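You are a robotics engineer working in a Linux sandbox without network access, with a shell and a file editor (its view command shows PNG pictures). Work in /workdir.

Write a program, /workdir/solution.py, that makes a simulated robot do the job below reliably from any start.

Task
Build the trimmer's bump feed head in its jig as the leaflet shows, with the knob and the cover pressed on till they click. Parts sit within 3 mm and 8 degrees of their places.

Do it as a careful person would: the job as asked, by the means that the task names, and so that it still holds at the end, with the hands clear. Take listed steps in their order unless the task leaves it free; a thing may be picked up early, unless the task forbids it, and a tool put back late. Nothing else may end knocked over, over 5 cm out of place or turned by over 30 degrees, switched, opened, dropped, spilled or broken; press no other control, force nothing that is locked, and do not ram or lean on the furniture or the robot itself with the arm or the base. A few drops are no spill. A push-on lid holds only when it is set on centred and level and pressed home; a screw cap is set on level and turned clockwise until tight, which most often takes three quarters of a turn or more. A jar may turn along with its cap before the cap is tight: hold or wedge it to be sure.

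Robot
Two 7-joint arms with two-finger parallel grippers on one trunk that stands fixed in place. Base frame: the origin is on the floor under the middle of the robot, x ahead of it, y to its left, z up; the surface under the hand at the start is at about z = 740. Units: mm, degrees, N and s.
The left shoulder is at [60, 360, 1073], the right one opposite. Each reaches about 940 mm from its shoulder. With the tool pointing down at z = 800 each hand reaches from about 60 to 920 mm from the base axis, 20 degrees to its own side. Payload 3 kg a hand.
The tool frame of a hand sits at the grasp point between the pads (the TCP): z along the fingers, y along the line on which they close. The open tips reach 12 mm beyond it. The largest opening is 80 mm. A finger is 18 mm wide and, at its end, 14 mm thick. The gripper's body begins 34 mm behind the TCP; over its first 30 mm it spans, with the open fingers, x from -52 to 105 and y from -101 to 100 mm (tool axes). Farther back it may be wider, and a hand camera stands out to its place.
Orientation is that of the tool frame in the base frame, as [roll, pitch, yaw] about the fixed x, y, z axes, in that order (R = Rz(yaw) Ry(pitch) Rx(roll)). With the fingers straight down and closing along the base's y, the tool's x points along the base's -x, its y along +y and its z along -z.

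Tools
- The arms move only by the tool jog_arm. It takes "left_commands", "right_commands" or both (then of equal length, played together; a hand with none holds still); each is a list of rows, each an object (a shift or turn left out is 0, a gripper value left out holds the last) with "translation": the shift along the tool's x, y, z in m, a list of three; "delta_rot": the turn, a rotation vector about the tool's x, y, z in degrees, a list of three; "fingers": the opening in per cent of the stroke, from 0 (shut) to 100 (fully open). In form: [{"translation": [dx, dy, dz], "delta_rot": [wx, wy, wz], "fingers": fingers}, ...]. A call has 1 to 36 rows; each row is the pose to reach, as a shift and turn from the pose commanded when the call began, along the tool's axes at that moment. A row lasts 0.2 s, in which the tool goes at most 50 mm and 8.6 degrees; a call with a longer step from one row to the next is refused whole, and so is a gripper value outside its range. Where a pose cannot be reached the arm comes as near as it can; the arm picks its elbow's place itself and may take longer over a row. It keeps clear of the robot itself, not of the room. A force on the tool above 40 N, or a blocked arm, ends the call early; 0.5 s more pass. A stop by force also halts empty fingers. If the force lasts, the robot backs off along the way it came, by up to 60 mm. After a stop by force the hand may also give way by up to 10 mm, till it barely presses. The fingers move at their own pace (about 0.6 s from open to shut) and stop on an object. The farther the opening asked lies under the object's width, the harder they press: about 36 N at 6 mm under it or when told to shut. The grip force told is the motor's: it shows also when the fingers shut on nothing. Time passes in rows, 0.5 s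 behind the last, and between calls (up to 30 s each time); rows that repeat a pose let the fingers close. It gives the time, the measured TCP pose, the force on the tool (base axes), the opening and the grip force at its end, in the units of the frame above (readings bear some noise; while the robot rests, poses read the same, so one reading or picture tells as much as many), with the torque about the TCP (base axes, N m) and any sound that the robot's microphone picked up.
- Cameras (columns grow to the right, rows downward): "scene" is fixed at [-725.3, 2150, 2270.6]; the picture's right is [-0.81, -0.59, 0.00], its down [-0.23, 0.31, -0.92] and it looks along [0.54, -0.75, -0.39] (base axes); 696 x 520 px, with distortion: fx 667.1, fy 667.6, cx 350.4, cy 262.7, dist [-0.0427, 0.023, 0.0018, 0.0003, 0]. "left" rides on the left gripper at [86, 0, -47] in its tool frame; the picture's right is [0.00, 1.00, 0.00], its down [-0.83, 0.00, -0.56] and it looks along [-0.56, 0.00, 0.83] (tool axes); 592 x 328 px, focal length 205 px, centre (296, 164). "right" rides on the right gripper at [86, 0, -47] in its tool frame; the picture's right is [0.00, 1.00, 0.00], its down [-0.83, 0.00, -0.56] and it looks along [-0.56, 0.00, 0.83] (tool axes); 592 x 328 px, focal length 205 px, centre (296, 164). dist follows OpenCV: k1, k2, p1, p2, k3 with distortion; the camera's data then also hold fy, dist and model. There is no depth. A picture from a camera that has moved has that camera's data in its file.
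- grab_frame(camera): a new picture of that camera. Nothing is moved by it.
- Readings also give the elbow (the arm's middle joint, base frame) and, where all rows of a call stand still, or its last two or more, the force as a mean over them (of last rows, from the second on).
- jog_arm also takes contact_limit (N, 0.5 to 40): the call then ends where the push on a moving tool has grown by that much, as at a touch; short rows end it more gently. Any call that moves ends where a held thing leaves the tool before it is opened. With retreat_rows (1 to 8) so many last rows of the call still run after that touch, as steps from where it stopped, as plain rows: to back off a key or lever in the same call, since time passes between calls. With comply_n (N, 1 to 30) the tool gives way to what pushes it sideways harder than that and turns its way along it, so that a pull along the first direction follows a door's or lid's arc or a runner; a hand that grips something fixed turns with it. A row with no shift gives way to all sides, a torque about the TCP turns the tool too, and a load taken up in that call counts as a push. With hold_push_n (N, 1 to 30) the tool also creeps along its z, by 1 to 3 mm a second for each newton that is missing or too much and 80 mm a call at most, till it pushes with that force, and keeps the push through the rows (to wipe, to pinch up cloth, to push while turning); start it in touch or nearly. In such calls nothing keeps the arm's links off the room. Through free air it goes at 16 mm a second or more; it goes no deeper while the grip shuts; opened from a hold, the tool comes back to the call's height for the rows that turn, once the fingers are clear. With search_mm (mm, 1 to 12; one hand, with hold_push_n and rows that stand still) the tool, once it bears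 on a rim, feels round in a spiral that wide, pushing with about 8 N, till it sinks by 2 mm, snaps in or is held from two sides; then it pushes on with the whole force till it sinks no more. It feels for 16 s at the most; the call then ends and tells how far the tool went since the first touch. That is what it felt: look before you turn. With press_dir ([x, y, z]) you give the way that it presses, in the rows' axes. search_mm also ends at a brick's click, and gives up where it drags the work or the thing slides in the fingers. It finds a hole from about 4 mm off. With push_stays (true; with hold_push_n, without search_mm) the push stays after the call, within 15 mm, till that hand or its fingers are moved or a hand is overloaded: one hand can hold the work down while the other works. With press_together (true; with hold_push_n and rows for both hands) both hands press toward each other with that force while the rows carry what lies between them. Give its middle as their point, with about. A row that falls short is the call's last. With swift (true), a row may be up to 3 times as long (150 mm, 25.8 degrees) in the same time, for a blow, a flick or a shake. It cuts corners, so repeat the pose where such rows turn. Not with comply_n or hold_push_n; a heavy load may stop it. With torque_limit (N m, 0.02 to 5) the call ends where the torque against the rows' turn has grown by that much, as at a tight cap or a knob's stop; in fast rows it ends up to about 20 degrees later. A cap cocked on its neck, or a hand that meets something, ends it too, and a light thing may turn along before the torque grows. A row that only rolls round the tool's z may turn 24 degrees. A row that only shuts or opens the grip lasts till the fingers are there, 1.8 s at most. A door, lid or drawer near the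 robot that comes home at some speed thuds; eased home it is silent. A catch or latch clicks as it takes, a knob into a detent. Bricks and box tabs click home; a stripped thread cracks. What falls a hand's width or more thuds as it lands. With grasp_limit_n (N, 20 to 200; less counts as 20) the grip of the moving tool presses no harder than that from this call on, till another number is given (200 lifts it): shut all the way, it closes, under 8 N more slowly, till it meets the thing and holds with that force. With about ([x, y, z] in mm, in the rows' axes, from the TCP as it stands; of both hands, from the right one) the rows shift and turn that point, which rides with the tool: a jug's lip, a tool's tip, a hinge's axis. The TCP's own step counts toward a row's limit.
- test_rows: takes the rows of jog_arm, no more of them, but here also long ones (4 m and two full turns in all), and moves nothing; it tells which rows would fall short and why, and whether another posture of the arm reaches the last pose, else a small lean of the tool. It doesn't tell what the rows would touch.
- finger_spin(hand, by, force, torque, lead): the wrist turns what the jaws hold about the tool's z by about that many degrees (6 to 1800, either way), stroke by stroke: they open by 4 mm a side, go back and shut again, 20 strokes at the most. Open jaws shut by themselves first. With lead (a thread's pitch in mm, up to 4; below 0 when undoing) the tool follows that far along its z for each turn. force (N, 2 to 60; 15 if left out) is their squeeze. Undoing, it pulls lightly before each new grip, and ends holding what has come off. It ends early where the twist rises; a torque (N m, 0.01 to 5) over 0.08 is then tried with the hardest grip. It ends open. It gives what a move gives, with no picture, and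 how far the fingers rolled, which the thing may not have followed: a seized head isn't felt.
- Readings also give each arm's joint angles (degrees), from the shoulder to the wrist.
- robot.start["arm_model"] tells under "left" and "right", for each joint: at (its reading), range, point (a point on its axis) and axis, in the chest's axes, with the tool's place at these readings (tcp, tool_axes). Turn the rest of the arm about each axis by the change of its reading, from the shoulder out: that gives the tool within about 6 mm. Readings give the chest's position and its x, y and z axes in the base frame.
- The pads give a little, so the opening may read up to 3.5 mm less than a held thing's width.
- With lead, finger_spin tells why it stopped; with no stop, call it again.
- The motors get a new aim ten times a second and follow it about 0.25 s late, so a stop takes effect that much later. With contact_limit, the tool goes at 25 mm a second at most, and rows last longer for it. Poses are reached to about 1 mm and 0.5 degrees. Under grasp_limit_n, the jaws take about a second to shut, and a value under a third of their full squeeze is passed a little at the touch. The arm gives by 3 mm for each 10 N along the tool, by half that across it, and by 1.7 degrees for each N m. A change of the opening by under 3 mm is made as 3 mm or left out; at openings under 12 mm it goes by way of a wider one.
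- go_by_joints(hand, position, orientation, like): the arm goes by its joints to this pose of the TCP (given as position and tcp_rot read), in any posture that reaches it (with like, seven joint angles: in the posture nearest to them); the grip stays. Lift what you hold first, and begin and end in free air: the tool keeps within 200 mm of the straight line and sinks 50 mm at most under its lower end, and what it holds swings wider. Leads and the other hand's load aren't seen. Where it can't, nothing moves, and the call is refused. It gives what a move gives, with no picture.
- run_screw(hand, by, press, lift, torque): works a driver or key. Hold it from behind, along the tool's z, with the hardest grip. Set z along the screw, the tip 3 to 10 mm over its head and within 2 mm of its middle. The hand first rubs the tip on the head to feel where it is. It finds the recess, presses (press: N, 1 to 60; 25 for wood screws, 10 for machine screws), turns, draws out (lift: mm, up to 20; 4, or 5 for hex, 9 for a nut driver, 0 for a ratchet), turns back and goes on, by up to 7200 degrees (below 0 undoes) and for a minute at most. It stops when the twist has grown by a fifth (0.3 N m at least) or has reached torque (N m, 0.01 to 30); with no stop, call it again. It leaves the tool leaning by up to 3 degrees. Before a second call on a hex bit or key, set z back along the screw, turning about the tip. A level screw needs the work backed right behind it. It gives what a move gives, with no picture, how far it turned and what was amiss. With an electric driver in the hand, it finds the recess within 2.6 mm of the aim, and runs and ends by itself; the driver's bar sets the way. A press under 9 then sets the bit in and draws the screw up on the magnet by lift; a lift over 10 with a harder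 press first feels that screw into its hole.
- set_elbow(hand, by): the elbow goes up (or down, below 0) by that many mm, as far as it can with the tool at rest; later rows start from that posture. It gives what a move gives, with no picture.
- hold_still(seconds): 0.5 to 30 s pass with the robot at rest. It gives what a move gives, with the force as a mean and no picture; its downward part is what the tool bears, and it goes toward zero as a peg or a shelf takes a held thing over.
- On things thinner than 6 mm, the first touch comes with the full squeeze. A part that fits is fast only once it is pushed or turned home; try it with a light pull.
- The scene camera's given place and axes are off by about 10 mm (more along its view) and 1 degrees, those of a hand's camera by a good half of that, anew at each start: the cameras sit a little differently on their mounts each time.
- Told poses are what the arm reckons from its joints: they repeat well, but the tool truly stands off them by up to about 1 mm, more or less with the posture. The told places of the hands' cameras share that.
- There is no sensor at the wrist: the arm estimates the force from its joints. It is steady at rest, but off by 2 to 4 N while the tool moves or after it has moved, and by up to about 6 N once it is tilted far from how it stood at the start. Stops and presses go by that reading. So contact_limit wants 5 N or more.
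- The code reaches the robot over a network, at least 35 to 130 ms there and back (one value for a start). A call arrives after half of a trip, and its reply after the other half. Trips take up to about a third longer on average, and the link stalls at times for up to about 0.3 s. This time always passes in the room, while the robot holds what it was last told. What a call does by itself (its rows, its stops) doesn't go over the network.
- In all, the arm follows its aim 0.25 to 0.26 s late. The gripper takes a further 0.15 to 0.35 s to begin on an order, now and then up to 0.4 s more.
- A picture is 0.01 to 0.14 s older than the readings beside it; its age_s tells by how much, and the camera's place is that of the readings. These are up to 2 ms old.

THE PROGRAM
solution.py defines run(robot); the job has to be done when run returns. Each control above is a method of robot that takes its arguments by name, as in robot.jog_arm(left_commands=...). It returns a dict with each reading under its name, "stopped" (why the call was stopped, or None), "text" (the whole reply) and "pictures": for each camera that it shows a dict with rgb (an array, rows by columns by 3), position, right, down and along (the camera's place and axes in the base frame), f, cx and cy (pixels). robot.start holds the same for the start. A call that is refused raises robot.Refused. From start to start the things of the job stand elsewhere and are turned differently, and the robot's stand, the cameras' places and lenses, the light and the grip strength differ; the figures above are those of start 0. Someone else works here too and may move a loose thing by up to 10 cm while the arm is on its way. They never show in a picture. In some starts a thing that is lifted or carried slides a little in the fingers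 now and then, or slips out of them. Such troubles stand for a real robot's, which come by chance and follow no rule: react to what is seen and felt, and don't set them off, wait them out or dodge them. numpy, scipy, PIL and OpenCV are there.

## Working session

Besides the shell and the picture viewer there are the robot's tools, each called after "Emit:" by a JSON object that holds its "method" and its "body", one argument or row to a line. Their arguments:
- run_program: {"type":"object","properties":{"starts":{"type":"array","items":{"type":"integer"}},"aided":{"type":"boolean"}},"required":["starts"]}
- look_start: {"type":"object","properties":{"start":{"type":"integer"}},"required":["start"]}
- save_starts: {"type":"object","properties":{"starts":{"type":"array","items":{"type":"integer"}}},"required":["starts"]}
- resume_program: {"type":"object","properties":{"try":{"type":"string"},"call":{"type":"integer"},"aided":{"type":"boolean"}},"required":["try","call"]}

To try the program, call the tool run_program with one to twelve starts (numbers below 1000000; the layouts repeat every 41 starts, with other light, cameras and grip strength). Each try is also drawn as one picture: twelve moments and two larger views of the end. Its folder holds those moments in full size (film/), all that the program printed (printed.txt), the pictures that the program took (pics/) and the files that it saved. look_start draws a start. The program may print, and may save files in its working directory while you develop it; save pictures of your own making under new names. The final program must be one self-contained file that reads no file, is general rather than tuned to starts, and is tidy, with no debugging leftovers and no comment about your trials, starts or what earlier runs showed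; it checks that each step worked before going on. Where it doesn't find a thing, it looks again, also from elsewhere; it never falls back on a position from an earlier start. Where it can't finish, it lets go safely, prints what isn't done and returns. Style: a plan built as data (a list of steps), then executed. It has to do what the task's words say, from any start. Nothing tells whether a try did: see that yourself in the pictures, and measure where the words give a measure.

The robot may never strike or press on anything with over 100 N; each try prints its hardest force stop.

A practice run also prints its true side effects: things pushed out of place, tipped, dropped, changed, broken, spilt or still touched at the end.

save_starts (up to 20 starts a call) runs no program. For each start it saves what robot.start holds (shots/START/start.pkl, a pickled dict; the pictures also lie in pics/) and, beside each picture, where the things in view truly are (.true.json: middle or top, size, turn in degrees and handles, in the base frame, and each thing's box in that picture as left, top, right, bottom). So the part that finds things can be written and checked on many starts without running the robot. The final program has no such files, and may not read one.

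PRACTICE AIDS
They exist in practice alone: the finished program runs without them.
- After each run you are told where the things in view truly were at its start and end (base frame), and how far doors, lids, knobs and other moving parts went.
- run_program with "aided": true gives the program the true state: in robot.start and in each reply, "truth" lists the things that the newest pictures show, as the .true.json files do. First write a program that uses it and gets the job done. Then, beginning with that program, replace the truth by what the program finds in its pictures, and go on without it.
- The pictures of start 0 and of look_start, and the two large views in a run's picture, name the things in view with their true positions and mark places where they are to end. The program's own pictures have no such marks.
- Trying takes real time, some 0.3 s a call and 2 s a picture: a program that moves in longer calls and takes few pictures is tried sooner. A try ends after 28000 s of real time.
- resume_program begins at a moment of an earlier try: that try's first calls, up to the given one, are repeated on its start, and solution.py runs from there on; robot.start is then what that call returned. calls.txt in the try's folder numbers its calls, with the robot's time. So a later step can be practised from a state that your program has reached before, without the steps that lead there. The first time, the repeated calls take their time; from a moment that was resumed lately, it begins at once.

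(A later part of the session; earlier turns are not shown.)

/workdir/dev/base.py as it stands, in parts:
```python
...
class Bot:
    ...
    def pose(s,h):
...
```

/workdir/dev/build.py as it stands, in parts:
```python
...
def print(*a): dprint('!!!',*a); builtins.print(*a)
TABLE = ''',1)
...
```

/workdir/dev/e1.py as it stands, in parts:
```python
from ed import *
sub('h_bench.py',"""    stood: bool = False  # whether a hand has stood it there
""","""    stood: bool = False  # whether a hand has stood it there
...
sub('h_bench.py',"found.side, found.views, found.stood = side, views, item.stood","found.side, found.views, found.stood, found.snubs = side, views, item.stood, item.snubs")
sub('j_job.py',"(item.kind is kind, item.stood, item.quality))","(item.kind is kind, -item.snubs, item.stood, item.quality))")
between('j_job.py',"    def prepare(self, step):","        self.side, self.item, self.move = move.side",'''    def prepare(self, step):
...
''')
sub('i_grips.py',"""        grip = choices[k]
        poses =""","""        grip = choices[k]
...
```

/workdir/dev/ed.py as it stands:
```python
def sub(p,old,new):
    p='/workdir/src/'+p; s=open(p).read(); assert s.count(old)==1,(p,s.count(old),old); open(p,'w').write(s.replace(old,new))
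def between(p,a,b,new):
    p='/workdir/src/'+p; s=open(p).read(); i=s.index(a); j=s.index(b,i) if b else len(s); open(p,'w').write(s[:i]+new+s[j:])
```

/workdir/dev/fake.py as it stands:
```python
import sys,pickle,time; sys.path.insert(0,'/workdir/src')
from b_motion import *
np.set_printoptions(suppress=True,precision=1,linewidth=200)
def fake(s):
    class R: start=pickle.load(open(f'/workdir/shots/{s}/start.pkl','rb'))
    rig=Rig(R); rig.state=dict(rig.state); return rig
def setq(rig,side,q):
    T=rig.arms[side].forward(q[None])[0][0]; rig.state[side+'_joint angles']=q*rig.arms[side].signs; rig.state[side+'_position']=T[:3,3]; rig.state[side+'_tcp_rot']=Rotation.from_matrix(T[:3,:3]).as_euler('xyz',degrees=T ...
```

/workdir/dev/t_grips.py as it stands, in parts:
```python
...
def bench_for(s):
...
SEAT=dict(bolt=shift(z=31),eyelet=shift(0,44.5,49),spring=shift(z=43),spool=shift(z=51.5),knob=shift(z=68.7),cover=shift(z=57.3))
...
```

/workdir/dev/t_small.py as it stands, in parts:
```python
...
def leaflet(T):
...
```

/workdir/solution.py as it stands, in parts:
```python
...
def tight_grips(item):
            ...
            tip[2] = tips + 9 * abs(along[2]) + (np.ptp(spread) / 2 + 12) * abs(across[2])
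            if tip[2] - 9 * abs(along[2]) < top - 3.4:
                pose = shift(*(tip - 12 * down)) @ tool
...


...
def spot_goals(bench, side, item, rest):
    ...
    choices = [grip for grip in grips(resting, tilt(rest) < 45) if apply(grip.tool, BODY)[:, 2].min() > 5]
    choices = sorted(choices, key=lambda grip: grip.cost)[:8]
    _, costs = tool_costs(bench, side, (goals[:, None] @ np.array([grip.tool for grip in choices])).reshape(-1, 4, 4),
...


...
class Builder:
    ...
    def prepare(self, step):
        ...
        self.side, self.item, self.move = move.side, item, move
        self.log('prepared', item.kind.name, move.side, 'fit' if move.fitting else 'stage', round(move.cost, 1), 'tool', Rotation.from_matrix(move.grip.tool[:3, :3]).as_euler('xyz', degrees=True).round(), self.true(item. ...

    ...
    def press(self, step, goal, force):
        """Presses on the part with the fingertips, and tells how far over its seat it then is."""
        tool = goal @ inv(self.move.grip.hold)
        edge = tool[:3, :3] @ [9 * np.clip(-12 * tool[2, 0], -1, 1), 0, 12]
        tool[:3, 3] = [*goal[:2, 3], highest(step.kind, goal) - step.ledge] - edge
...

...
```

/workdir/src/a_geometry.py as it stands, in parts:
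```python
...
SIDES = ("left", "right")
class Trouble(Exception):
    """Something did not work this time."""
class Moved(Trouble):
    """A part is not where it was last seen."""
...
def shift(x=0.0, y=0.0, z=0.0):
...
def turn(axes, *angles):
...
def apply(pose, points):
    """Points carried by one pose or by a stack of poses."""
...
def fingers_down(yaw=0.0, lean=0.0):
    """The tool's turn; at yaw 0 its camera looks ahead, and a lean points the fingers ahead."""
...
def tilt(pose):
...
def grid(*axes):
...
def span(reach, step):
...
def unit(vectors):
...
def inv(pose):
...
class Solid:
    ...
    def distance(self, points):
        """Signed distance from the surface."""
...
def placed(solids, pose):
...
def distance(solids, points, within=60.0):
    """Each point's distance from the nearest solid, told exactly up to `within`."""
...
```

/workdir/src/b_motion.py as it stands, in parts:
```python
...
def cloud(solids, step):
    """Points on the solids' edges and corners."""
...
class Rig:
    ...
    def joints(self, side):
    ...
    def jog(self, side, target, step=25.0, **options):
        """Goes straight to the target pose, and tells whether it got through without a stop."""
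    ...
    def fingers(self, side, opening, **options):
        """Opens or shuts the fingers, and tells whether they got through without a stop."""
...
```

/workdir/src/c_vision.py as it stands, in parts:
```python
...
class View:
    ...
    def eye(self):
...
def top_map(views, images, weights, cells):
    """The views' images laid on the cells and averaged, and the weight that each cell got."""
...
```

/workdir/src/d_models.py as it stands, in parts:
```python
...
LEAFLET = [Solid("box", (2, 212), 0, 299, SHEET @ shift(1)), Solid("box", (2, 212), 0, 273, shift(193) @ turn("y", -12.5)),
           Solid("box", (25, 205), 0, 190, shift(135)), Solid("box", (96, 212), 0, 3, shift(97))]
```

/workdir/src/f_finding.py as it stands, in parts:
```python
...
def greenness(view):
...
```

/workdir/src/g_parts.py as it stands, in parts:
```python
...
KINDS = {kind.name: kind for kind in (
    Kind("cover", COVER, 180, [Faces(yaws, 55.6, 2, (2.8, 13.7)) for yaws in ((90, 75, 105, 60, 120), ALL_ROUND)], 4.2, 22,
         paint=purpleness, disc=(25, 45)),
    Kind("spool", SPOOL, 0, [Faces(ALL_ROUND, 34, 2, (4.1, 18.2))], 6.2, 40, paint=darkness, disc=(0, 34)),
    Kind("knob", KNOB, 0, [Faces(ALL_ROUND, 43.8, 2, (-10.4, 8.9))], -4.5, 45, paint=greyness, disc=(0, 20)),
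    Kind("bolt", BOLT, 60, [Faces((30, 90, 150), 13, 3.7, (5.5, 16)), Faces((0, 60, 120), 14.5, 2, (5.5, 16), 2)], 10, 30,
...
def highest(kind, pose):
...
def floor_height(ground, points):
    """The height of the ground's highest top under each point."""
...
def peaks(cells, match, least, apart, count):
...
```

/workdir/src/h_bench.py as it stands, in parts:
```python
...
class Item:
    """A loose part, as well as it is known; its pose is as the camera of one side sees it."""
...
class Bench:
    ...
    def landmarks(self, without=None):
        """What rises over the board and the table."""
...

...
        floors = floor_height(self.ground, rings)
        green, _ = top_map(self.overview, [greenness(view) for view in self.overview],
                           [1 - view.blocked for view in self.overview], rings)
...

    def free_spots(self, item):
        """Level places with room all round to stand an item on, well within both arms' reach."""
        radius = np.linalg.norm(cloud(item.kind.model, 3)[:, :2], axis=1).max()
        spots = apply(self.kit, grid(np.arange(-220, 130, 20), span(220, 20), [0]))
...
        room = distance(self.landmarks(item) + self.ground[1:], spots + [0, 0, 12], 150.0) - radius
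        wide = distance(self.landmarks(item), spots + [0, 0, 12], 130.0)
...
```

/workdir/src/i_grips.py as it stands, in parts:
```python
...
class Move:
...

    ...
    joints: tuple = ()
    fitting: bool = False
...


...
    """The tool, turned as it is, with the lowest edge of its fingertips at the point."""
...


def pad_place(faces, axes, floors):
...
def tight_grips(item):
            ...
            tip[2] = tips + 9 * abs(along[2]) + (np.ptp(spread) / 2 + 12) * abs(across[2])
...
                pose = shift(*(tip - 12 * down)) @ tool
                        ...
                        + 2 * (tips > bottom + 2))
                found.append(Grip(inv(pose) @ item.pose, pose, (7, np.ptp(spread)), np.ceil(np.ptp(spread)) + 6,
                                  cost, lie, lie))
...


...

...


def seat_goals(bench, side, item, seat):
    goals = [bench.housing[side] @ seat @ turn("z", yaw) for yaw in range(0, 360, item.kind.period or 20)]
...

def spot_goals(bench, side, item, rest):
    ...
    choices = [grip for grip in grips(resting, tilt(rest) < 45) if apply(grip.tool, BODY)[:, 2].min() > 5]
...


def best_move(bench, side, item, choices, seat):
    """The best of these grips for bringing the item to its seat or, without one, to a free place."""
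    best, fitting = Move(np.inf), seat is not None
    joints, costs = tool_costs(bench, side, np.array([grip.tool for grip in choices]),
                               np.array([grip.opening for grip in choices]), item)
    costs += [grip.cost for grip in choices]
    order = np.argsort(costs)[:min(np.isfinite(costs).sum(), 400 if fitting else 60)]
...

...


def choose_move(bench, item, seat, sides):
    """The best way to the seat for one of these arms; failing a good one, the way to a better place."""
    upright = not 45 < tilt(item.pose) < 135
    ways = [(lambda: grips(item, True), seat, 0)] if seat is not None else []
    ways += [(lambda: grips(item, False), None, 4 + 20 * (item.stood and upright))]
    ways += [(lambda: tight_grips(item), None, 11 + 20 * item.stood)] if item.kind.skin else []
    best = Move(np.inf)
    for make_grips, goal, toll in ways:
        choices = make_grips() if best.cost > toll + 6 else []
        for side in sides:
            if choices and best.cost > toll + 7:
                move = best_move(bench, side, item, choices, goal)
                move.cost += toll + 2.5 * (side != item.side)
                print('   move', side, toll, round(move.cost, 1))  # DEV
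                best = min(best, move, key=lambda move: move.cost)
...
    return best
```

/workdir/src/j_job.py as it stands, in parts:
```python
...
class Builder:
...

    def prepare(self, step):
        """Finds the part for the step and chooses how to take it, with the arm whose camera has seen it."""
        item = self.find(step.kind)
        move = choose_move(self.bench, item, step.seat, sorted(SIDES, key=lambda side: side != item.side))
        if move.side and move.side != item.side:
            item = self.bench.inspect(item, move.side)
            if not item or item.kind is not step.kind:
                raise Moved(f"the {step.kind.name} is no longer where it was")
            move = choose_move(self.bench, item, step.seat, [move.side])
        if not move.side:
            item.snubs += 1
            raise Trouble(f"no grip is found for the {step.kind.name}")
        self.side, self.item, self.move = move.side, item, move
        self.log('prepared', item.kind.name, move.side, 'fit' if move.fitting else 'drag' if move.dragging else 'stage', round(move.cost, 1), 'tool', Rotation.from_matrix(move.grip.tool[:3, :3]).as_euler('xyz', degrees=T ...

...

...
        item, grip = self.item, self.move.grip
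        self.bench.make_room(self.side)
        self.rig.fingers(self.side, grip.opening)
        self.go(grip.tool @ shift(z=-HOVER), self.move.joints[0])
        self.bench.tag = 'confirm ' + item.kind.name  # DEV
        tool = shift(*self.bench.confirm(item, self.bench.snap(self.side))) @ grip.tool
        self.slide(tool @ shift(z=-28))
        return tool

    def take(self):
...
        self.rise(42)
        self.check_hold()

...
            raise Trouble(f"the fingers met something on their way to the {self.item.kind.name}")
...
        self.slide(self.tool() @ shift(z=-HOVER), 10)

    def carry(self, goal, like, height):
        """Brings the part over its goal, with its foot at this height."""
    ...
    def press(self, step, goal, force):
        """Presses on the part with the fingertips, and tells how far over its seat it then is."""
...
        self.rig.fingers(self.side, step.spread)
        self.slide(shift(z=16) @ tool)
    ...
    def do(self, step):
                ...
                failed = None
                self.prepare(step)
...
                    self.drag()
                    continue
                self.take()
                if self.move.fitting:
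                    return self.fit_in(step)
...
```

View /workdir/pics/show.png

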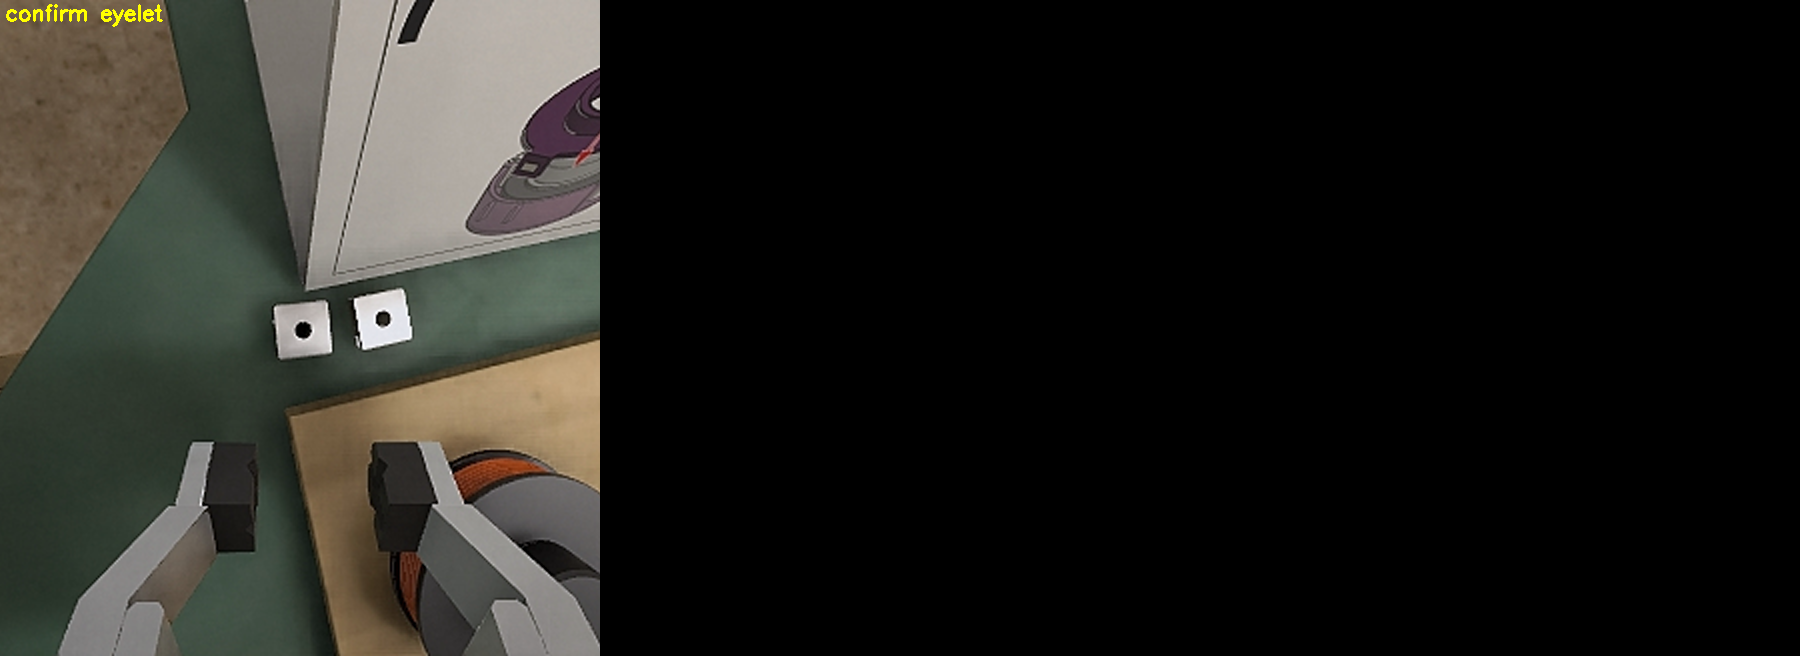

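```bash
cd /workdir/dev && cat > e2.py <<'E'
from ed import *
sub('i_grips.py',"if tip[2] - 9 * abs(along[2]) < top - 3.4:","if tip[2] - 9 * abs(along[2]) + np.ptp(spread) / 2 * abs(across[2]) < top - 3.4:")
sub('i_grips.py',"""    fitting: bool = False

""","""    fitting: bool = False
    dragging: bool = False


def fingertips_on(point, tool):
    \"\"\"The tool, turned as it is, with the lowest edge of its fingertips at the point.\"\"\"
    edge = apply(tool, np.array([[9 * np.clip(-12 * tool[2, 0], -1, 1), 0, 12]]))[0]
    return shift(*(point - edge)) @ tool

""")
sub('i_grips.py','''def choose_move(bench''','''def best_drag(bench, side, item):
    """The best way to draw a small part along its floor, under the shut fingers, to where they can get round it."""
    middle, points = item.pose[:3, 3], apply(item.pose, cloud(item.kind.model, 3))
    ways = np.array([far * turn("z", way)[:3, 0] for way, far in grid(range(0, 360, 10), (15, 30, 50))])
    room = distance(bench.things(item), points + 2 * UP + np.linspace(0, ways, 9)[:, :, None]).min(2)
    floors = bench.level_floors(middle + ways, 8)
    ways = ways[(room.min(0) > np.minimum(room[0], 1) - 1) & (np.abs(floors - points[:, 2].min()) < 4)]
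    if not len(ways):
        return Move(np.inf)
    ways = np.array([shift(*way) for way in ways])
    tolls = cost_of_taking(bench, side, item, ways, sorted(tight_grips(item), key=lambda grip: grip.cost)[:60])
    tolls += np.linalg.norm(ways[:, :3, 3], axis=1) / 30
    way, top = ways[tolls.argmin()], np.r_[middle[:2], points[:, 2].max() - 1]
    draws = grid(range(0, 360, 15), span(30, 10), span(7, 7))
    tools = np.array([fingertips_on(top, fingers_down(yaw, lean)) @ shift(y=aside) for yaw, lean, aside in draws])
    (joints, costs), (_, ends) = (tool_costs(bench, side, poses, np.ones(len(tools)), item) for poses in (tools, way @ tools))
    costs += ends + tolls.min() + np.abs(draws[:, 1]) / 15 + np.abs(draws[:, 2]) / 7
    k = costs.argmin()
    grip = Grip(inv(tools[k]) @ item.pose, tools[k], (0, 0), 0, 0, np.eye(4), np.eye(4))
    return Move(costs[k], side, grip, way @ item.pose, (joints[k],), dragging=True) if costs[k] < np.inf else Move(np.inf)


def choose_move(bench''')
sub('i_grips.py',"""                best = min(best, move, key=lambda move: move.cost)
    return best""","""                best = min(best, move, key=lambda move: move.cost)
    if item.kind.skin and not best.side:
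        return min((best_drag(bench, side, item) for side in sides), key=lambda move: move.cost)
    return best""")
sub('i_grips.py','''def seat_goals(''','''def cost_of_taking(bench, side, item, shifts, choices):
    """For each shift, the cost of the best of these grips when it is shifted so."""
    tools = shifts[:, None] @ np.array([grip.tool for grip in choices])
    _, costs = tool_costs(bench, side, tools.reshape(-1, 4, 4), np.tile([grip.opening for grip in choices], len(shifts)), item)
    return costs.reshape(len(shifts), -1).min(1)


def seat_goals(''')
between('i_grips.py',"    choices = sorted(choices, key=lambda grip: grip.cost)[:8]","\n\ndef best_move","""    costs = cost_of_taking(bench, side, item, goals, sorted(choices, key=lambda grip: grip.cost)[:8])
    return goals, np.minimum(costs / 3, 6) + np.linspace(0, 1, len(goals))
""")
between('h_bench.py',"    def free_spots(self, item):",None,'''    def level_floors(self, spots, radius):
        """The height of the board or the table at each spot; 0 where it is not level so far round."""
        rings = spots[:, None] * [1, 1, 0] + [0, 0, TABLE] + radius * unit(grid((-1, 0, 1), (-1, 0, 1), [0]))
        floors = floor_height(self.ground, rings)
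        green, _ = top_map(self.overview, [greenness(view) for view in self.overview],
                           [1 - view.blocked for view in self.overview], rings)
        return floors[:, 0] * ((np.ptp(floors, axis=1) < 1) & ((floors[:, 0] > TABLE) | (green.min(1) > 0.7)))

    def free_spots(self, item):
        """Level places with room all round to stand an item on, well within both arms' reach."""
        radius = np.linalg.norm(cloud(item.kind.model, 3)[:, :2], axis=1).max()
        spots = apply(self.kit, grid(np.arange(-220, 130, 20), span(220, 20), [0]))
        spots[:, 2] = self.level_floors(spots, radius + 8)
        room = distance(self.landmarks(item) + self.ground[1:], spots + [0, 0, 12], 150.0) - radius
        wide = distance(self.landmarks(item), spots + [0, 0, 12], 130.0)
        merit = 20 + wide / 25 + np.minimum(room, 40) / 15 - np.hypot(spots[:, 0] - 570, spots[:, 1]) / 70
        return peaks(spots, merit * (spots[:, 2] > 0) * (room > 14), 0, 50, 6)
''')
between('j_job.py',"    def prepare(self, step):","        self.side, self.item, self.move = move.side",'''    def prepare(self, step):
        """Finds the part for the step and chooses how to take it, with the arm whose camera has seen it."""
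        item = self.find(step.kind)
        move = choose_move(self.bench, item, step.seat, sorted(SIDES, key=lambda side: side != item.side))
        if move.side and move.side != item.side:
            item = self.bench.inspect(item, move.side)
            if not item or item.kind is not step.kind:
                raise Moved(f"the {step.kind.name} is no longer where it was")
            move = choose_move(self.bench, item, step.seat, [move.side])
        if not move.side:
            item.snubs += 1
            raise Trouble(f"no grip is found for the {step.kind.name}")
''')
sub('j_job.py',"'fit' if move.fitting else 'stage'","'fit' if move.fitting else 'drag' if move.dragging else 'stage'")
between('j_job.py',"    def take(self):","    def carry(",'''    def approach(self):
        """Brings the fingers close to the part; gives the tool's pose on it, corrected by a last look."""
        item, grip = self.item, self.move.grip
        self.bench.make_room(self.side)
        self.rig.fingers(self.side, grip.opening)
        self.go(grip.tool @ shift(z=-HOVER), self.move.joints[0])
        self.bench.tag = 'confirm ' + item.kind.name  # DEV
        tool = shift(*self.bench.confirm(item, self.bench.snap(self.side))) @ grip.tool
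        self.slide(tool @ shift(z=-28))
        return tool

    def take(self):
        self.grasp(self.approach())
        self.bench.items.remove(self.item)
        self.rise(42)
        self.check_hold()

    def drag(self):
        """Draws the part to its goal under the fingertips."""
        if self.bear_down(self.approach()) > 5:
            raise Trouble(f"the fingers met something on their way to the {self.item.kind.name}")
        self.slide(shift(z=-1) @ self.tool())
        self.log('on it', self.rig.state[self.side + '_force'], self.tool()[:3, 3], self.true(self.item.kind.name, self.item.pose))  # DEV
        way = self.move.goal @ inv(self.item.pose)
        self.rig.jog(self.side, shift(z=-1.5) @ way @ self.tool(), 4, contact_limit=2 * TOUCH)
        self.log('dragged', self.rig.state[self.side + '_force'], self.tool()[:3, 3], self.true(self.item.kind.name, self.move.goal))  # DEV
        self.item.pose = self.move.goal
        self.slide(self.tool() @ shift(z=-HOVER), 10)

''')
between('j_job.py',"        tool = goal @ inv(self.move.grip.hold)\n        edge =","        self.rig.fingers(self.side, step.spread)",
"        tool = fingertips_on([*goal[:2, 3], highest(step.kind, goal) - step.ledge], goal @ inv(self.move.grip.hold))\n")
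sub('j_job.py',"""                self.prepare(step)
                self.take()
""","""                self.prepare(step)
                if self.move.dragging:
                    self.drag()
                    continue
                self.take()
""")
E
python3 e2.py && sed -i "s/{'' if w\[3\]=='fit' else 'S'}/{'' if w[3]=='fit' else w[3][0].upper()}/" rep.py && cat > t_34.py <<'E'
from t_grips import *
s=int(sys.argv[1]); b=bench_for(s)
b.leaflet=b.leaflet@shift(-float(sys.argv[2])); b.standing[:4]=placed(LEAFLET,b.leaflet)
ey=[i for i in b.items if i.kind.name=='eyelet']
def show(it):
    it.side='right'; t0=time.time()
    m=choose_move(b,it,SEAT['eyelet'],['right','left'])
    print(it.pose[:3,3],m.side,round(m.cost,1),'drag' if m.dragging else '',m.grip and Rotation.from_matrix(m.grip.tool[:3,:3]).as_euler('xyz',degrees=True),m.grip and m.grip.tool[:3,3],m.grip and m.goal[:3,3],round(time.time()-t0))
    return m
for it in ey:
    keep=it.pose; m=show(it)
    if m.dragging: it.pose=m.goal; print('  then'); [show(e) for e in ey]; print()
    it.pose=keep
E
python3 t_34.py 34 2; echo; python3 t_34.py 34 5; cd .. && python3 dev/build.py dev
```

```text
[ 509. -259.  744.] right 23.3  [180.  20. -17.] [ 518.3 -261.9  758. ] [ 815.  -110.   744.1] 4
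[ 511. -231.  744.] None inf  None None None 7

[ 509. -259.  744.] right 23.3  [180.  20. -17.] [ 518.3 -261.9  758. ] [ 815.  -110.   744.1] 4
[ 511. -231.  744.] None inf  None None None 12
1940 lines
```

```bash
cd /workdir/dev && cat > t_34b.py <<'E'
from t_grips import *
bench=bench_for(34); side='right'
bench.leaflet=bench.leaflet@shift(-4); bench.standing[:4]=placed(LEAFLET,bench.leaflet)
for item in [i for i in bench.items if i.kind.name=='eyelet']:
    middle, points = item.pose[:3, 3], apply(item.pose, cloud(item.kind.model, 3))
    ways = np.array([far * turn("z", way)[:3, 0] for way, far in grid(range(0, 360, 10), (15, 30, 50))])
    room = distance(bench.things(item), points + 2 * UP + np.linspace(0, ways, 9)[:, :, None]).min(2)
    floors = bench.level_floors(middle + ways, 8)
    ways = ways[(room.min(0) > np.minimum(room[0], 1) - 1) & (np.abs(floors - points[:, 2].min()) < 4)]
    ways = np.array([shift(*way) for way in ways])
    G=sorted(tight_grips(item), key=lambda grip: grip.cost); print(len(G),G[60].cost)
    for n in (60,200,600):
        tolls = cost_of_taking(bench, side, item, ways, G[:n])
        print(n,[(w[:2,3].round().tolist(),round(t,1)) for w,t in zip(ways,tolls) if t<np.inf], len(ways))
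    top=np.r_[middle[:2], points[:, 2].max() - 1]
    draws = grid(range(0, 360, 15), span(30, 10), span(7, 7))
    tools = np.array([fingertips_on(top, fingers_down(yaw, lean)) @ shift(y=aside) for yaw, lean, aside in draws])
    j,c=tool_costs(bench, side, tools, np.ones(len(tools)), item); print(np.isfinite(c).sum(), draws[np.argsort(c)[:6]], np.sort(c)[:6])
E
python3 t_34b.py
```

```text
1296 2.0069444444444446
60 [([-17.0, -47.0], np.float64(1.3)), ([-3.0, -15.0], np.float64(3.7)), ([-5.0, -30.0], np.float64(1.1)), ([-9.0, -49.0], np.float64(1.2)), ([-0.0, -15.0], np.float64(2.8)), ([-0.0, -30.0], np.float64(1.3)), ([-0.0, -50.0], np.float64(1.6)), ([3.0, -15.0], np.float64(2.5)), ([5.0, -30.0], np.float64(1.4)), ([9.0, -49.0], np.float64(1.7)), ([5.0, -14.0], np.float64(2.2)), ([10.0, -28.0], np.float64(1.6)), ([17.0, -47.0], np.float64(1.6)), ([8.0, -13.0], np.float64(2.7)), ([15.0, -26.0], np.float64(1.8)), ([25.0, -43.0], np.float64(2.0)), ([10.0, -11.0], np.float64(3.1)), ([19.0, -23.0], np.float64(2.5)), ([32.0, -38.0], np.float64(1.8)), ([11.0, -10.0], np.float64(5.4))] 30
200 [([-17.0, -47.0], np.float64(1.3)), ([-3.0, -15.0], np.float64(2.7)), ([-5.0, -30.0], np.float64(1.1)), ([-9.0, -49.0], np.float64(1.2)), ([-0.0, -15.0], np.float64(2.7)), ([-0.0, -30.0], np.float64(1.1)), ([-0.0, -50.0], np.float64(1.1)), ([3.0, -15.0], np.float64(2.5)), ([5.0, -30.0], np.float64(1.1)), ([9.0, -49.0], np.float64(1.0)), ([5.0, -14.0], np.float64(2.1)), ([10.0, -28.0], np.float64(1.2)), ([17.0, -47.0], np.float64(1.1)), ([8.0, -13.0], np.float64(1.9)), ([15.0, -26.0], np.float64(1.7)), ([25.0, -43.0], np.float64(1.2)), ([10.0, -11.0], np.float64(2.6)), ([19.0, -23.0], np.float64(1.7)), ([32.0, -38.0], np.float64(1.3)), ([11.0, -10.0], np.float64(4.3))] 30
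600 [([13.0, 7.0], np.float64(6.1)), ([-17.0, -47.0], np.float64(0.7)), ([-3.0, -15.0], np.float64(1.9)), ([-5.0, -30.0], np.float64(0.7)), ([-9.0, -49.0], np.float64(0.6)), ([-0.0, -15.0], np.float64(1.8)), ([-0.0, -30.0], np.float64(0.6)), ([-0.0, -50.0], np.float64(0.4)), ([3.0, -15.0], np.float64(1.5)), ([5.0, -30.0], np.float64(0.6)), ([9.0, -49.0], np.float64(0.4)), ([5.0, -14.0], np.float64(1.5)), ([10.0, -28.0], np.float64(0.5)), ([17.0, -47.0], np.float64(0.5)), ([8.0, -13.0], np.float64(1.9)), ([15.0, -26.0], np.float64(1.1)), ([25.0, -43.0], np.float64(1.0)), ([10.0, -11.0], np.float64(2.1)), ([19.0, -23.0], np.float64(1.1)), ([32.0, -38.0], np.float64(1.1)), ([11.0, -10.0], np.float64(3.3)), ([13.0, -8.0], np.float64(5.3))] 30
2 [[285. -30.   7.]
 [105.  30.  -7.]
 [330.   0.   0.]
 [330.   0.   7.]
 [330.  10.  -7.]
 [330.  10.   0.]] [2.5 2.5 inf inf inf inf]
1296 2.0069444444444446
60 [] 18
200 [([8.0, 13.0], np.float64(5.6)), ([5.0, 30.0], np.float64(3.8)), ([9.0, 49.0], np.float64(5.6)), ([0.0, 50.0], np.float64(3.7))] 18
600 [([10.0, 11.0], np.float64(6.1)), ([8.0, 13.0], np.float64(3.7)), ([10.0, 28.0], np.float64(4.7)), ([3.0, 15.0], np.float64(4.2)), ([5.0, 30.0], np.float64(3.8)), ([9.0, 49.0], np.float64(3.5)), ([0.0, 30.0], np.float64(3.6)), ([0.0, 50.0], np.float64(2.7))] 18
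0 [[  0. -30.  -7.]
 [  0. -30.   0.]
 [  0. -30.   7.]
 [  0. -20.  -7.]
 [  0. -20.   0.]
 [  0. -20.   7.]] [inf inf inf inf inf inf]
```

```bash
cd /workdir/dev && cat > e3.py <<'E'
from ed import *
between('i_grips.py',"def choose_move(bench",None,'''def choose_move(bench, item, seat, sides):
    """The best way to the seat for one of these arms; failing a good one, the way to a better place."""
    upright = not 45 < tilt(item.pose) < 135
    ways = [(lambda side: best_move(bench, side, item, grips(item, True), seat), 0),
            (lambda side: best_move(bench, side, item, grips(item, False), None), 4 + 20 * (item.stood and upright))]
    if item.kind.skin:
        ways += [(lambda side: best_move(bench, side, item, tight_grips(item), None), 10 + 20 * item.stood),
                 (lambda side: best_drag(bench, side, item), 14 + 20 * item.stood)]
    best = Move(np.inf)
    for (plan, toll), side in itertools.product(ways, sides):
        if best.cost > toll + 7:
            move = plan(side)
            move.cost += toll + 2.5 * (side != item.side)
            print('   move', side, toll, round(move.cost, 1))  # DEV
            best = min(best, move, key=lambda move: move.cost)
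    return best
''')
sub('i_grips.py',"""    best, fitting = Move(np.inf), seat is not None
""","""    best, fitting = Move(np.inf), seat is not None
    if not choices:
        return best
""")
between('i_grips.py',"            if tip[2] - 9 * abs(along[2]) + np.ptp","                found.append(Grip(inv(pose) @ item.pose",'''            x, y, z = ((points - tip) @ tool[:3, :3]).T
            covered = min(np.mean((np.abs(x) < 9) & (z < -1) & (sign * y > 0)) for sign in (1, -1))
            if covered > 0.02:
                pose = shift(*(tip - 12 * down)) @ tool
                cost = (1 + 0.3 / covered + (abs((yaw + 45) % 90 - 45) / 15) ** 2 + (lean / 30) ** 2 + abs(roll) / 5
                        + abs(aside) / 4 + (tips > bottom + 2))
''')
sub('i_grips.py',"key=lambda grip: grip.cost)[:60])","key=lambda grip: grip.cost)[:600:4])")
between('i_grips.py',"    draws = grid(range(0, 360, 15), span(30, 10), span(7, 7))","    k = costs.argmin()",'''    draws = grid(range(0, 360, 15), span(40, 10), span(5, 5), span(7, 7))
    tools = np.array([fingertips_on(top + turn("z", yaw)[:3, :2] @ aside, fingers_down(yaw, lean))
                      for yaw, lean, *aside in draws])
    (joints, costs), (_, ends) = (tool_costs(bench, side, poses, np.ones(len(tools)), item)
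                                  for poses in (tools, way @ tools))
    costs += ends + tolls.min() + np.abs(draws) @ [0, 0.06, 0.2, 0.1]
''')
E
python3 e3.py; python3 t_34.py 34 2; echo; python3 t_34.py 34 5
```

```text
[ 509. -259.  744.] right 20.5 drag [180.  20. -15.] [ 509.6 -259.2  761.5] [ 509. -274.  744.] 14
  then
[ 509. -274.  744.] right 18.8  [180.  20.  -2.] [ 513.1 -274.2  755.6] [ 775.  -170.   744.1] 6
[ 511. -231.  744.] right 20.9  [180.  10.  -6.] [ 513.1 -231.2  757. ] [ 775.  -170.   744.1] 6

[ 511. -231.  744.] None inf  None None None 15

[ 509. -259.  744.] right 22.5 drag [180.  20. -15.] [ 509.6 -259.2  761.5] [ 509. -274.  744.] 34
  then
[ 509. -274.  744.] right 19.3  [180.  20.  -2.] [ 513.1 -274.2  755.6] [ 775.  -170.   744.1] 6
[ 511. -231.  744.] right 22.1  [180.  10.  -6.] [ 519.  -231.7  754.6] [ 775.  -170.   744.1] 29

[ 511. -231.  744.] None inf  None None None 28
```

```bash
cd /workdir/dev && python3 - <<'E'
from ed import *
sub('i_grips.py',"(15, 30, 50))])","(20, 35, 50))])")
sub('i_grips.py',"axis=1) / 30\n","axis=1) / 50\n")
E
cd .. && python3 dev/build.py dev
```

```text
1944 lines
```

Emit:
{"method": "run_program", "body": {
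  "starts": [34],
  "aided": true
}}

```text
start 34: the program ran to its end; ended at 1071 s after 539 calls; force stops 0; side effects: none; picture: runs/027_start34/film.png
truly, at the start (base frame, mm): arbor bolt middle [605.0, 73.0, 770.0], turned -34.0 degrees; line eyelet middle [509.0, -259.0, 744.0], turned -92.0 degrees; line eyelet middle [511.0, -231.0, 744.0], turned -171.0 degrees; bump spring middle [653.0, 104.0, 767.0], turned 54.0 degrees; wound line spool middle [600.0, -210.0, 772.0], turned 90.0 degrees; bump knob middle [545.0, 45.0, 767.0], turned -33.0 degrees; trimmer head cover middle [679.0, 195.0, 760.0], turned -159.0 degrees; trimmer head housing middle [655.0, -30.0, 776.0], turned 90.0 degrees; orange t-shirt middle [665.0, 372.0, 777.0], its own corners (two of the hem, then the upper outer ends) [[737.0, 371.0, 741.0], [667.0, 358.0, 742.0], [614.0, 461.0, 741.0], [715.0, 298.0, 742.0]], the middle of its top edge [577.0, 383.0, 745.0], 18% lying open; trimmer head kit board middle [635.0, -30.0, 758.0], turned 90.0 degrees; bump feed head leaflet middle [400.0, -45.0, 873.0], turned 90.0 degrees
truly, at the end (base frame, mm): line eyelet middle [655.0, -74.0, 789.0], turned -90.0 degrees; line eyelet middle [655.0, 14.0, 789.0], turned -90.0 degrees; wound line spool middle [656.0, -29.0, 792.0], turned -130.0 degrees; bump knob middle [656.0, -29.0, 809.0], turned -73.0 degrees; trimmer head cover middle [655.0, -29.0, 799.0], turned 90.0 degrees; orange t-shirt middle [665.0, 372.0, 777.0], its own corners (two of the hem, then the upper outer ends) [[737.0, 371.0, 741.0], [667.0, 358.0, 742.0], [614.0, 461.0, 741.0], [715.0, 298.0, 742.0]], the middle of its top edge [577.0, 383.0, 745.0], 18% lying open
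To put an eyelet into the left slot, it tries again: no grip is found for the eyelet.
To put an eyelet into the left slot, it tries again: the right arm did not get where it was sent: stopped (right hand): the held thing left the tool; the commanded pose is now the measured one.
To put an eyelet into the left slot, it tries again: the right arm did not get where it was sent: stopped (right hand): the held thing left the tool; the commanded pose is now the measured one.
To put an eyelet into the left slot, it tries again: the right arm did not get where it was sent: stopped (right hand): the held thing left the tool; the commanded pose is now the measured one.
To put an eyelet into the left slot, it tries again: no grip is found for the eyelet.
To put an eyelet into the right slot, it tries again: the right arm did not get where it was sent: stopped (right hand): the held thing left the tool; the commanded pose is now the measured one.
```

```bash
cd /workdir && python3 dev/rep.py 027 && grep -E "=====|prepared|gripped|on it|dragged|STOPPED|HEARD|!!!|put down|let go|made out eyelet|sunk|pressed" runs/027_start34/log.txt | sed -n '8,90p' | cut -c1-190
```

```text
34 (34) | bol:l 4 F . | <no grip is found for the eyelet.> eye:rD(21.4) eye:rS(16.3) STOP:the held thing left the tool <the right arm did not get where it was sent: stopped (right hand): the> eye:rS(17.0) STOP:the held thing left the tool <the right arm did not get where it was sent: stopped (right hand): the> eye:rS(15.6) eye:rS(21.6) STOP:the held thing left the tool <the right arm did not get where it was sent: stopped (right hand): the> <no grip is found for the eyelet.> eye:r . | eye:rS(23.0) eye:rS(21.7) STOP:the held thing left the tool <the right arm did not get where it was sent: stopped (right hand): the>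 eye:r . | spr:l 10 F . | spo:r . | kno:l . c | cov:l 2 c P1.6 [539 t1071] end
[90 t174] pressed 0.6 TRUE-est [ 0.2  0.4 -0.3] yaw 30.0 tilt 0 (est yaw 59.9 tilt 0.0)
[91 t176] ===== put an eyelet into the left slot
   made out eyelet 0.86 [ 511.9 -229.4  744.6] 90 0 [0.53 0.57 0.86 0.58 0.62] 3
!!! To put an eyelet into the left slot, it tries again: no grip is found for the eyelet.
   made out eyelet 0.87 [ 509.1 -257.9  744.2] 90 84 [0.51 0.57 0.87 0.49 0.57] 3
[109 t216] prepared eyelet right drag 21.4 tool [180.  20. -15.] TRUE-est [-0.1 -1.1  0.6] yaw -92.0 tilt 90 (est yaw 84.2 tilt 90.0)
[116 t253] on it [0.5, 1.1, 3.3] [ 512.2 -258.9  762.9] TRUE-est [ 0.9 -0.1  0.6] yaw 174.0 tilt 89 (est yaw 84.2 tilt 90.0)
[117 t255] dragged [0.9, 2.6, 5.8] [ 507.1 -292.3  762.6] TRUE-est [2.  2.3 0.6] yaw 143.0 tilt 90 (est yaw 84.2 tilt 90.0)
   made out eyelet 0.86 [ 504.5 -290.4  743.9] 90 84 [0.49 0.55 0.86 0.45 0.55] 3
[126 t268] prepared eyelet right stage 16.3 tool [180.  28.  -6.] TRUE-est [ 0.5 -0.6  0.6] yaw -43.0 tilt 90 (est yaw 84.2 tilt 90.0)
[134 t289] gripped 17.3 off [-0.4  0.1 -0.4] TRUE-est [ 0.7 -0.4  0.6] yaw -80.0 tilt 90 (est yaw 84.2 tilt 90.0)
      STOPPED go_by_joints stopped (right hand): the held thing left the tool; the commanded pose is now the measured one
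!!! To put an eyelet into the left slot, it tries again: the right arm did not get where it was sent: stopped (right hand): the held thing left the tool; the commanded pose is now the measur
   made out eyelet 0.88 [ 709.8 -152.7  757.8] 90 141 [0.47 0.52 0.88 0.53 0.5 ] 4
   made out eyelet 0.81 [ 512.1 -230.5  744.8] 90 89 [0.44 0.52 0.81 0.6  0.53] 4
   made out eyelet 0.86 [ 710.  -152.3  757.3] 90 141 [0.51 0.58 0.86 0.5  0.57] 3
[177 t376] prepared eyelet right stage 17.0 tool [180. -10. -39.] TRUE-est [ 1.  -0.7  0.3] yaw -178.0 tilt 90 (est yaw 140.8 tilt 90.0)
[184 t397] gripped 16.9 off [-0.2  0.1  0.5] TRUE-est [-0.  -0.7  0.3] yaw -75.0 tilt 90 (est yaw 140.8 tilt 90.0)
      STOPPED go_by_joints stopped (right hand): the held thing left the tool; the commanded pose is now the measured one
!!! To put an eyelet into the left slot, it tries again: the right arm did not get where it was sent: stopped (right hand): the held thing left the tool; the commanded pose is now the measur
   made out eyelet 0.85 [ 761.2 -166.7  744.4] 90 169 [0.51 0.54 0.85 0.52 0.5 ] 4
   made out eyelet 0.8 [ 511.1 -230.7  743.9] 90 91 [0.51 0.62 0.8  0.56 0.55] 4
   made out eyelet 0.84 [ 761.2 -166.7  743.4] 90 169 [0.47 0.53 0.84 0.46 0.52] 3
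[225 t483] prepared eyelet right stage 15.6 tool [180.   0. -11.] TRUE-est [-0.2 -0.3  0.6] yaw 169.0 tilt 90 (est yaw 168.8 tilt 90.0)
[232 t504] gripped 16.9 off [-0.9 -0.1  0.8] TRUE-est [ 0.  -0.3  0.6] yaw 79.0 tilt 90 (est yaw 168.8 tilt 90.0)
[236 t510] put down -0.8 TRUE-est [ 1.   0.4 -0.1] yaw 13.0 tilt 90 (est yaw 168.8 tilt 90.0)
[238 t513] let go TRUE-est [ 0.   0.4 -0.1] yaw -103.0 tilt 90 (est yaw 168.8 tilt 90.0)
   made out eyelet 0.85 [ 774.7 -169.1  743. ] 90 80 [0.49 0.56 0.85 0.46 0.54] 3
[244 t520] prepared eyelet right stage 21.6 tool [180.  22. 170.] TRUE-est [ 0.3 -0.9  0.6] yaw -103.0 tilt 90 (est yaw 79.8 tilt 90.0)
[250 t536] gripped 17.3 off [-0.2 -0.8  0.3] TRUE-est [ 0.3 -0.9  0.6] yaw -55.0 tilt 90 (est yaw -100.3 tilt 90.0)
      STOPPED go_by_joints stopped (right hand): the held thing left the tool; the commanded pose is now the measured one
!!! To put an eyelet into the left slot, it tries again: the right arm did not get where it was sent: stopped (right hand): the held thing left the tool; the commanded pose is now the measur
   made out eyelet 0.82 [ 511.  -230.9  744.4] 90 91 [0.52 0.57 0.82 0.55 0.59] 4
   made out eyelet 0.79 [ 774.3 -173.5  750.6] 0 0 [0.79 0.73 0.56 0.36 0.41] 4
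   made out eyelet 0.85 [ 512.1 -229.4  743.7] 90 0 [0.49 0.55 0.85 0.58 0.61] 3
!!! To put an eyelet into the left slot, it tries again: no grip is found for the eyelet.
   made out eyelet 0.81 [ 774.9 -174.2  748.8] 0 0 [0.81 0.73 0.54 0.36 0.43] 3
[304 t652] prepared eyelet right fit 2.0 tool [180.   0. 180.] TRUE-est [ 0.1 -0.8  0.7] yaw -90.0 tilt 180 (est yaw 0.0 tilt 0.0)
[310 t666] gripped 7.8 off [-0.2 -0.4  0.9] TRUE-est [ 0.1 -0.8  0.7] yaw -90.0 tilt 180 (est yaw 0.0 tilt 0.0)
[315 t674]    sunk 0.4 off [0.7 0.2] TRUE-est [ 0.2 -0.9  0. ] yaw -90.0 tilt 180 (est yaw 0.3 tilt 0.1)
[320 t681] pressed 0.4 TRUE-est [ 1.  -0.7  0.4] yaw -90.0 tilt 180 (est yaw 0.2 tilt 0.0)
[321 t682] ===== put an eyelet into the right slot
   made out eyelet 0.87 [ 512.1 -229.4  743.7] 90 0 [0.52 0.59 0.87 0.55 0.59] 3
[330 t692] prepared eyelet right stage 23.0 tool [180.  10.  -0.] TRUE-est [-1.1 -1.6  0.6] yaw -171.0 tilt 90 (est yaw 0.0 tilt 90.0)
[338 t722] gripped 16.9 off [ 0.2 -0.4  0.6] TRUE-est [-0.9 -0.4  0.6] yaw 89.0 tilt 90 (est yaw -0.0 tilt 90.0)
[344 t734] put down 0.1 TRUE-est [ 2.  -0.6 -0.1] yaw 91.0 tilt 90 (est yaw 180.0 tilt 90.0)
[346 t737] let go TRUE-est [ 2.  -0.6 -0.1] yaw -92.0 tilt 90 (est yaw 180.0 tilt 90.0)
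   made out eyelet 0.87 [ 776.2 -170.4  743. ] 90 90 [0.51 0.56 0.87 0.47 0.57] 3
[352 t743] prepared eyelet right stage 21.7 tool [180.  22. 180.] TRUE-est [ 0.8 -0.6  0.6] yaw -92.0 tilt 90 (est yaw 90.0 tilt 90.0)
[359 t758] gripped 17.3 off [-0.5 -0.2 -0.3] TRUE-est [ 0.8 -0.4  0.6] yaw 70.0 tilt 90 (est yaw -90.0 tilt 90.0)
      STOPPED go_by_joints stopped (right hand): the held thing left the tool; the commanded pose is now the measured one
!!! To put an eyelet into the right slot, it tries again: the right arm did not get where it was sent: stopped (right hand): the held thing left the tool; the commanded pose is now the measu
   made out eyelet 0.78 [ 775.7 -175.4  749. ] 0 1 [0.78 0.71 0.48 0.35 0.38] 4
   made out eyelet 0.86 [ 775.9 -174.7  748.8] 0 0 [0.86 0.78 0.56 0.37 0.44] 3
[404 t838] prepared eyelet right fit 1.9 tool [180.   0. 180.] TRUE-est [ 0.1 -0.3  0.7] yaw 90.0 tilt 180 (est yaw 0.0 tilt 0.0)
[410 t852] gripped 7.8 off [ 0.2 -0.1  0.2] TRUE-est [ 0.1 -0.3  0.7] yaw 89.0 tilt 180 (est yaw 0.0 tilt 0.0)
[417 t864]    sunk 1.3 off [-0.7  0. ] TRUE-est [ 0.3  0.3 -0.9] yaw -89.0 tilt 180 (est yaw -178.9 tilt 0.2)
[422 t872] pressed 0.3 TRUE-est [1.  0.2 0.4] yaw -89.0 tilt 180 (est yaw -178.9 tilt 0.0)
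[423 t873] ===== put the spring over the boss
[432 t888] prepared spring left fit 0.9 tool [180.   0. 121.] TRUE-est [ 0.3  1.1 -0.3] yaw 54.0 tilt 0 (est yaw 1.0 tilt 0.0)
[438 t901] gripped 23.8 off [ 0.2  0.3 -0.1] TRUE-est [-0.7  0.9 -0.3] yaw 53.0 tilt 0 (est yaw 1.0 tilt 0.0)
[444 t911]    sunk 9.8 off [-0.4  0.4] TRUE-est [-2.1 -1.3 -0.1] yaw 152.0 tilt 1 (est yaw 100.3 tilt 0.0)
[446 t916]    sunk -0.2 off [-0.5 -0.2] TRUE-est [-1.4 -0.7 -0.1] yaw 149.0 tilt 0 (est yaw 100.4 tilt 0.1)
[451 t923] pressed 0.7 TRUE-est [ 0.5  0.3 -0.3] yaw 149.0 tilt 0 (est yaw 100.1 tilt 0.0)
[452 t925] ===== put the spool in
[462 t938] prepared spool right fit 1.3 tool [180.   0. -15.] TRUE-est [ 0.1 -0.8  0.2] yaw 90.0 tilt 0 (est yaw 0.0 tilt 0.1)
[469 t952] gripped 32.8 off [-0.1 -0.3  0.4] TRUE-est [0.1 0.2 1.2] yaw 90.0 tilt 0 (est yaw 0.0 tilt 0.1)
[476 t967]    sunk -0.0 off [ 0.2 -0.4] TRUE-est [-0.1 -1.2  1. ] yaw -131.0 tilt 0 (est yaw 139.8 tilt 0.0)
[481 t974] pressed 0.6 TRUE-est [-0.1 -0.7  0.9] yaw -131.0 tilt 0 (est yaw 139.9 tilt 0.0)
[482 t976] ===== press the knob on
[491 t988] prepared knob left fit 1.7 tool [-180.   10.   15.] TRUE-est [ 0.8  0.5 -0.1] yaw -33.0 tilt 0 (est yaw 0.0 tilt 0.2)
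[498 t1004] gripped 42.7 off [-0.5  0.7  0. ] TRUE-est [ 0.8 -0.5  0.8] yaw -33.0 tilt 0 (est yaw 0.0 tilt 0.2)
[504 t1013]    sunk -0.0 off [0.4 0.1] TRUE-est [1.3 0.3 1. ] yaw -73.0 tilt 1 (est yaw -40.2 tilt 0.3)
      HEARD jog_arm ['heard: snap']
[510 t1024] pressed 1.2 TRUE-est [ 0.8  0.1 -0. ] yaw -73.0 tilt 0 (est yaw -40.1 tilt 0.0)
[511 t1025] ===== press the cover on
[517 t1034] prepared cover left fit 1.3 tool [-176.   -7. -100.] TRUE-est [ 0.   1.4 -0.6] yaw -160.0 tilt 8 (est yaw 110.4 tilt 8.4)
[523 t1044] gripped 52.1 off [-0.6 -0.6 -0.1] TRUE-est [ 1.   0.4 -0.6] yaw -159.0 tilt 9 (est yaw 110.4 tilt 8.4)
[529 t1054]    sunk 1.7 off [-0.1 -0.8] TRUE-est [0.5 1.6 0.3] yaw 90.0 tilt 0 (est yaw -0.5 tilt 0.2)
      HEARD jog_arm ['heard: snap']
[535 t1065] pressed 1.6 TRUE-est [0.4 1.8 1.1] yaw 90.0 tilt 0 (est yaw -0.2 tilt 0.0)
```

```bash
cd /workdir && for r in 134,140 184,190 232,238 250,256 359,365; do sed -n "${r}p" runs/027_start34/calls.txt | tr '\n' ';'; echo; done; grep -n -B7 -A1 "stage 21.7" runs/027_start34/log.txt | cut -c1-160; cd dev; cat > t_34c.py <<'E'
from t_grips import *
b=bench_for(34); b.items=[i for i in b.items if i.kind.name not in('eyelet','bolt')]
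it=Item(KINDS['eyelet'],shift(776.2,-170.4,744.1)@turn('z',90)@turn('x',90),1,'right',stood=True); b.items.append(it)
m=choose_move(b,it,SEAT['eyelet'],['right','left']); g=m.grip
print(m.side,m.cost,g.cost,Rotation.from_matrix(g.tool[:3,:3]).as_euler('xyz',degrees=True),g.tool[:3,3],'goal',m.goal[:3,3],tilt(m.goal),Rotation.from_matrix((m.goal@inv(g.hold))[:3,:3]).as_euler('xyz',degrees=True),m.joints)
print('part in tool',g.hold)
print(b.free_spots(it))
E
python3 t_34c.py
```

```text
134 289.4 s jog_arm;135 290.8 s jog_arm;136 291.9 s go_by_joints;137 295.6 s go_by_joints;138 298.1 s go_by_joints;139 299.3 s jog_arm;140 300.9 s jog_arm;
184 397.3 s jog_arm;185 398.7 s jog_arm;186 400.5 s go_by_joints;187 401.7 s jog_arm;188 403.3 s jog_arm;189 405.9 s go_by_joints;190 408.3 s go_by_joints;
232 504.4 s jog_arm;233 505.8 s jog_arm;234 506.8 s go_by_joints;235 507.8 s jog_arm;236 510.3 s jog_arm;237 511.5 s jog_arm;238 513.1 s jog_arm;
250 536.1 s jog_arm;251 537.5 s jog_arm;252 539.2 s go_by_joints;253 541.3 s go_by_joints;254 542.5 s jog_arm;255 544.1 s jog_arm;256 545.8 s go_by_joints;
359 758.3 s jog_arm;360 759.7 s jog_arm;361 761.4 s go_by_joints;362 763.5 s go_by_joints;363 764.6 s jog_arm;364 766.2 s jog_arm;365 767.9 s go_by_joints;
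195-[344 t734] put down 0.1 TRUE-est [ 2.  -0.6 -0.1] yaw 91.0 tilt 90 (est yaw 180.0 tilt 90.0)
196-[346 t737] let go TRUE-est [ 2.  -0.6 -0.1] yaw -92.0 tilt 90 (est yaw 180.0 tilt 90.0)
197-   made out eyelet 0.87 [ 776.2 -170.4  743. ] 90 90 [0.51 0.56 0.87 0.47 0.57] 3
198-   move right 0 inf
199-   move left 0 inf
200-   move right 4 21.7
201-   move left 4 inf
202:[352 t743] prepared eyelet right stage 21.7 tool [180.  22. 180.] TRUE-est [ 0.8 -0.6  0.6] yaw -92.0 tilt 90 (est yaw 90.0 tilt 90.0)
203-   confirm 1.0 0.74
right 20.395432043100875 8.232044252959032 [180.   22.5 180. ] [ 771.3 -170.4  755.9] goal [ 775.  -170.   749.8] 15.000000000000018 [-180.   -52.5   90. ] (array([ 37.5,  57.5, -22.4,  92.2,  35.3,  14.5,  -4.6]), array([ 23.4,  68. , -30.1,  71.6,  89.4,  76.5,  49.6]))
part in tool [[-0.  -0.4  0.9 -0. ]
 [-1.   0.  -0.   0. ]
 [-0.  -0.9 -0.4 12.8]
 [ 0.   0.   0.   1. ]]
[array([815.,  50., 740.]), array([555., -30., 754.]), array([835., -10., 740.]), array([ 775., -170.,  740.]), array([ 815., -110.,  740.]), array([835., 110., 740.])]
```

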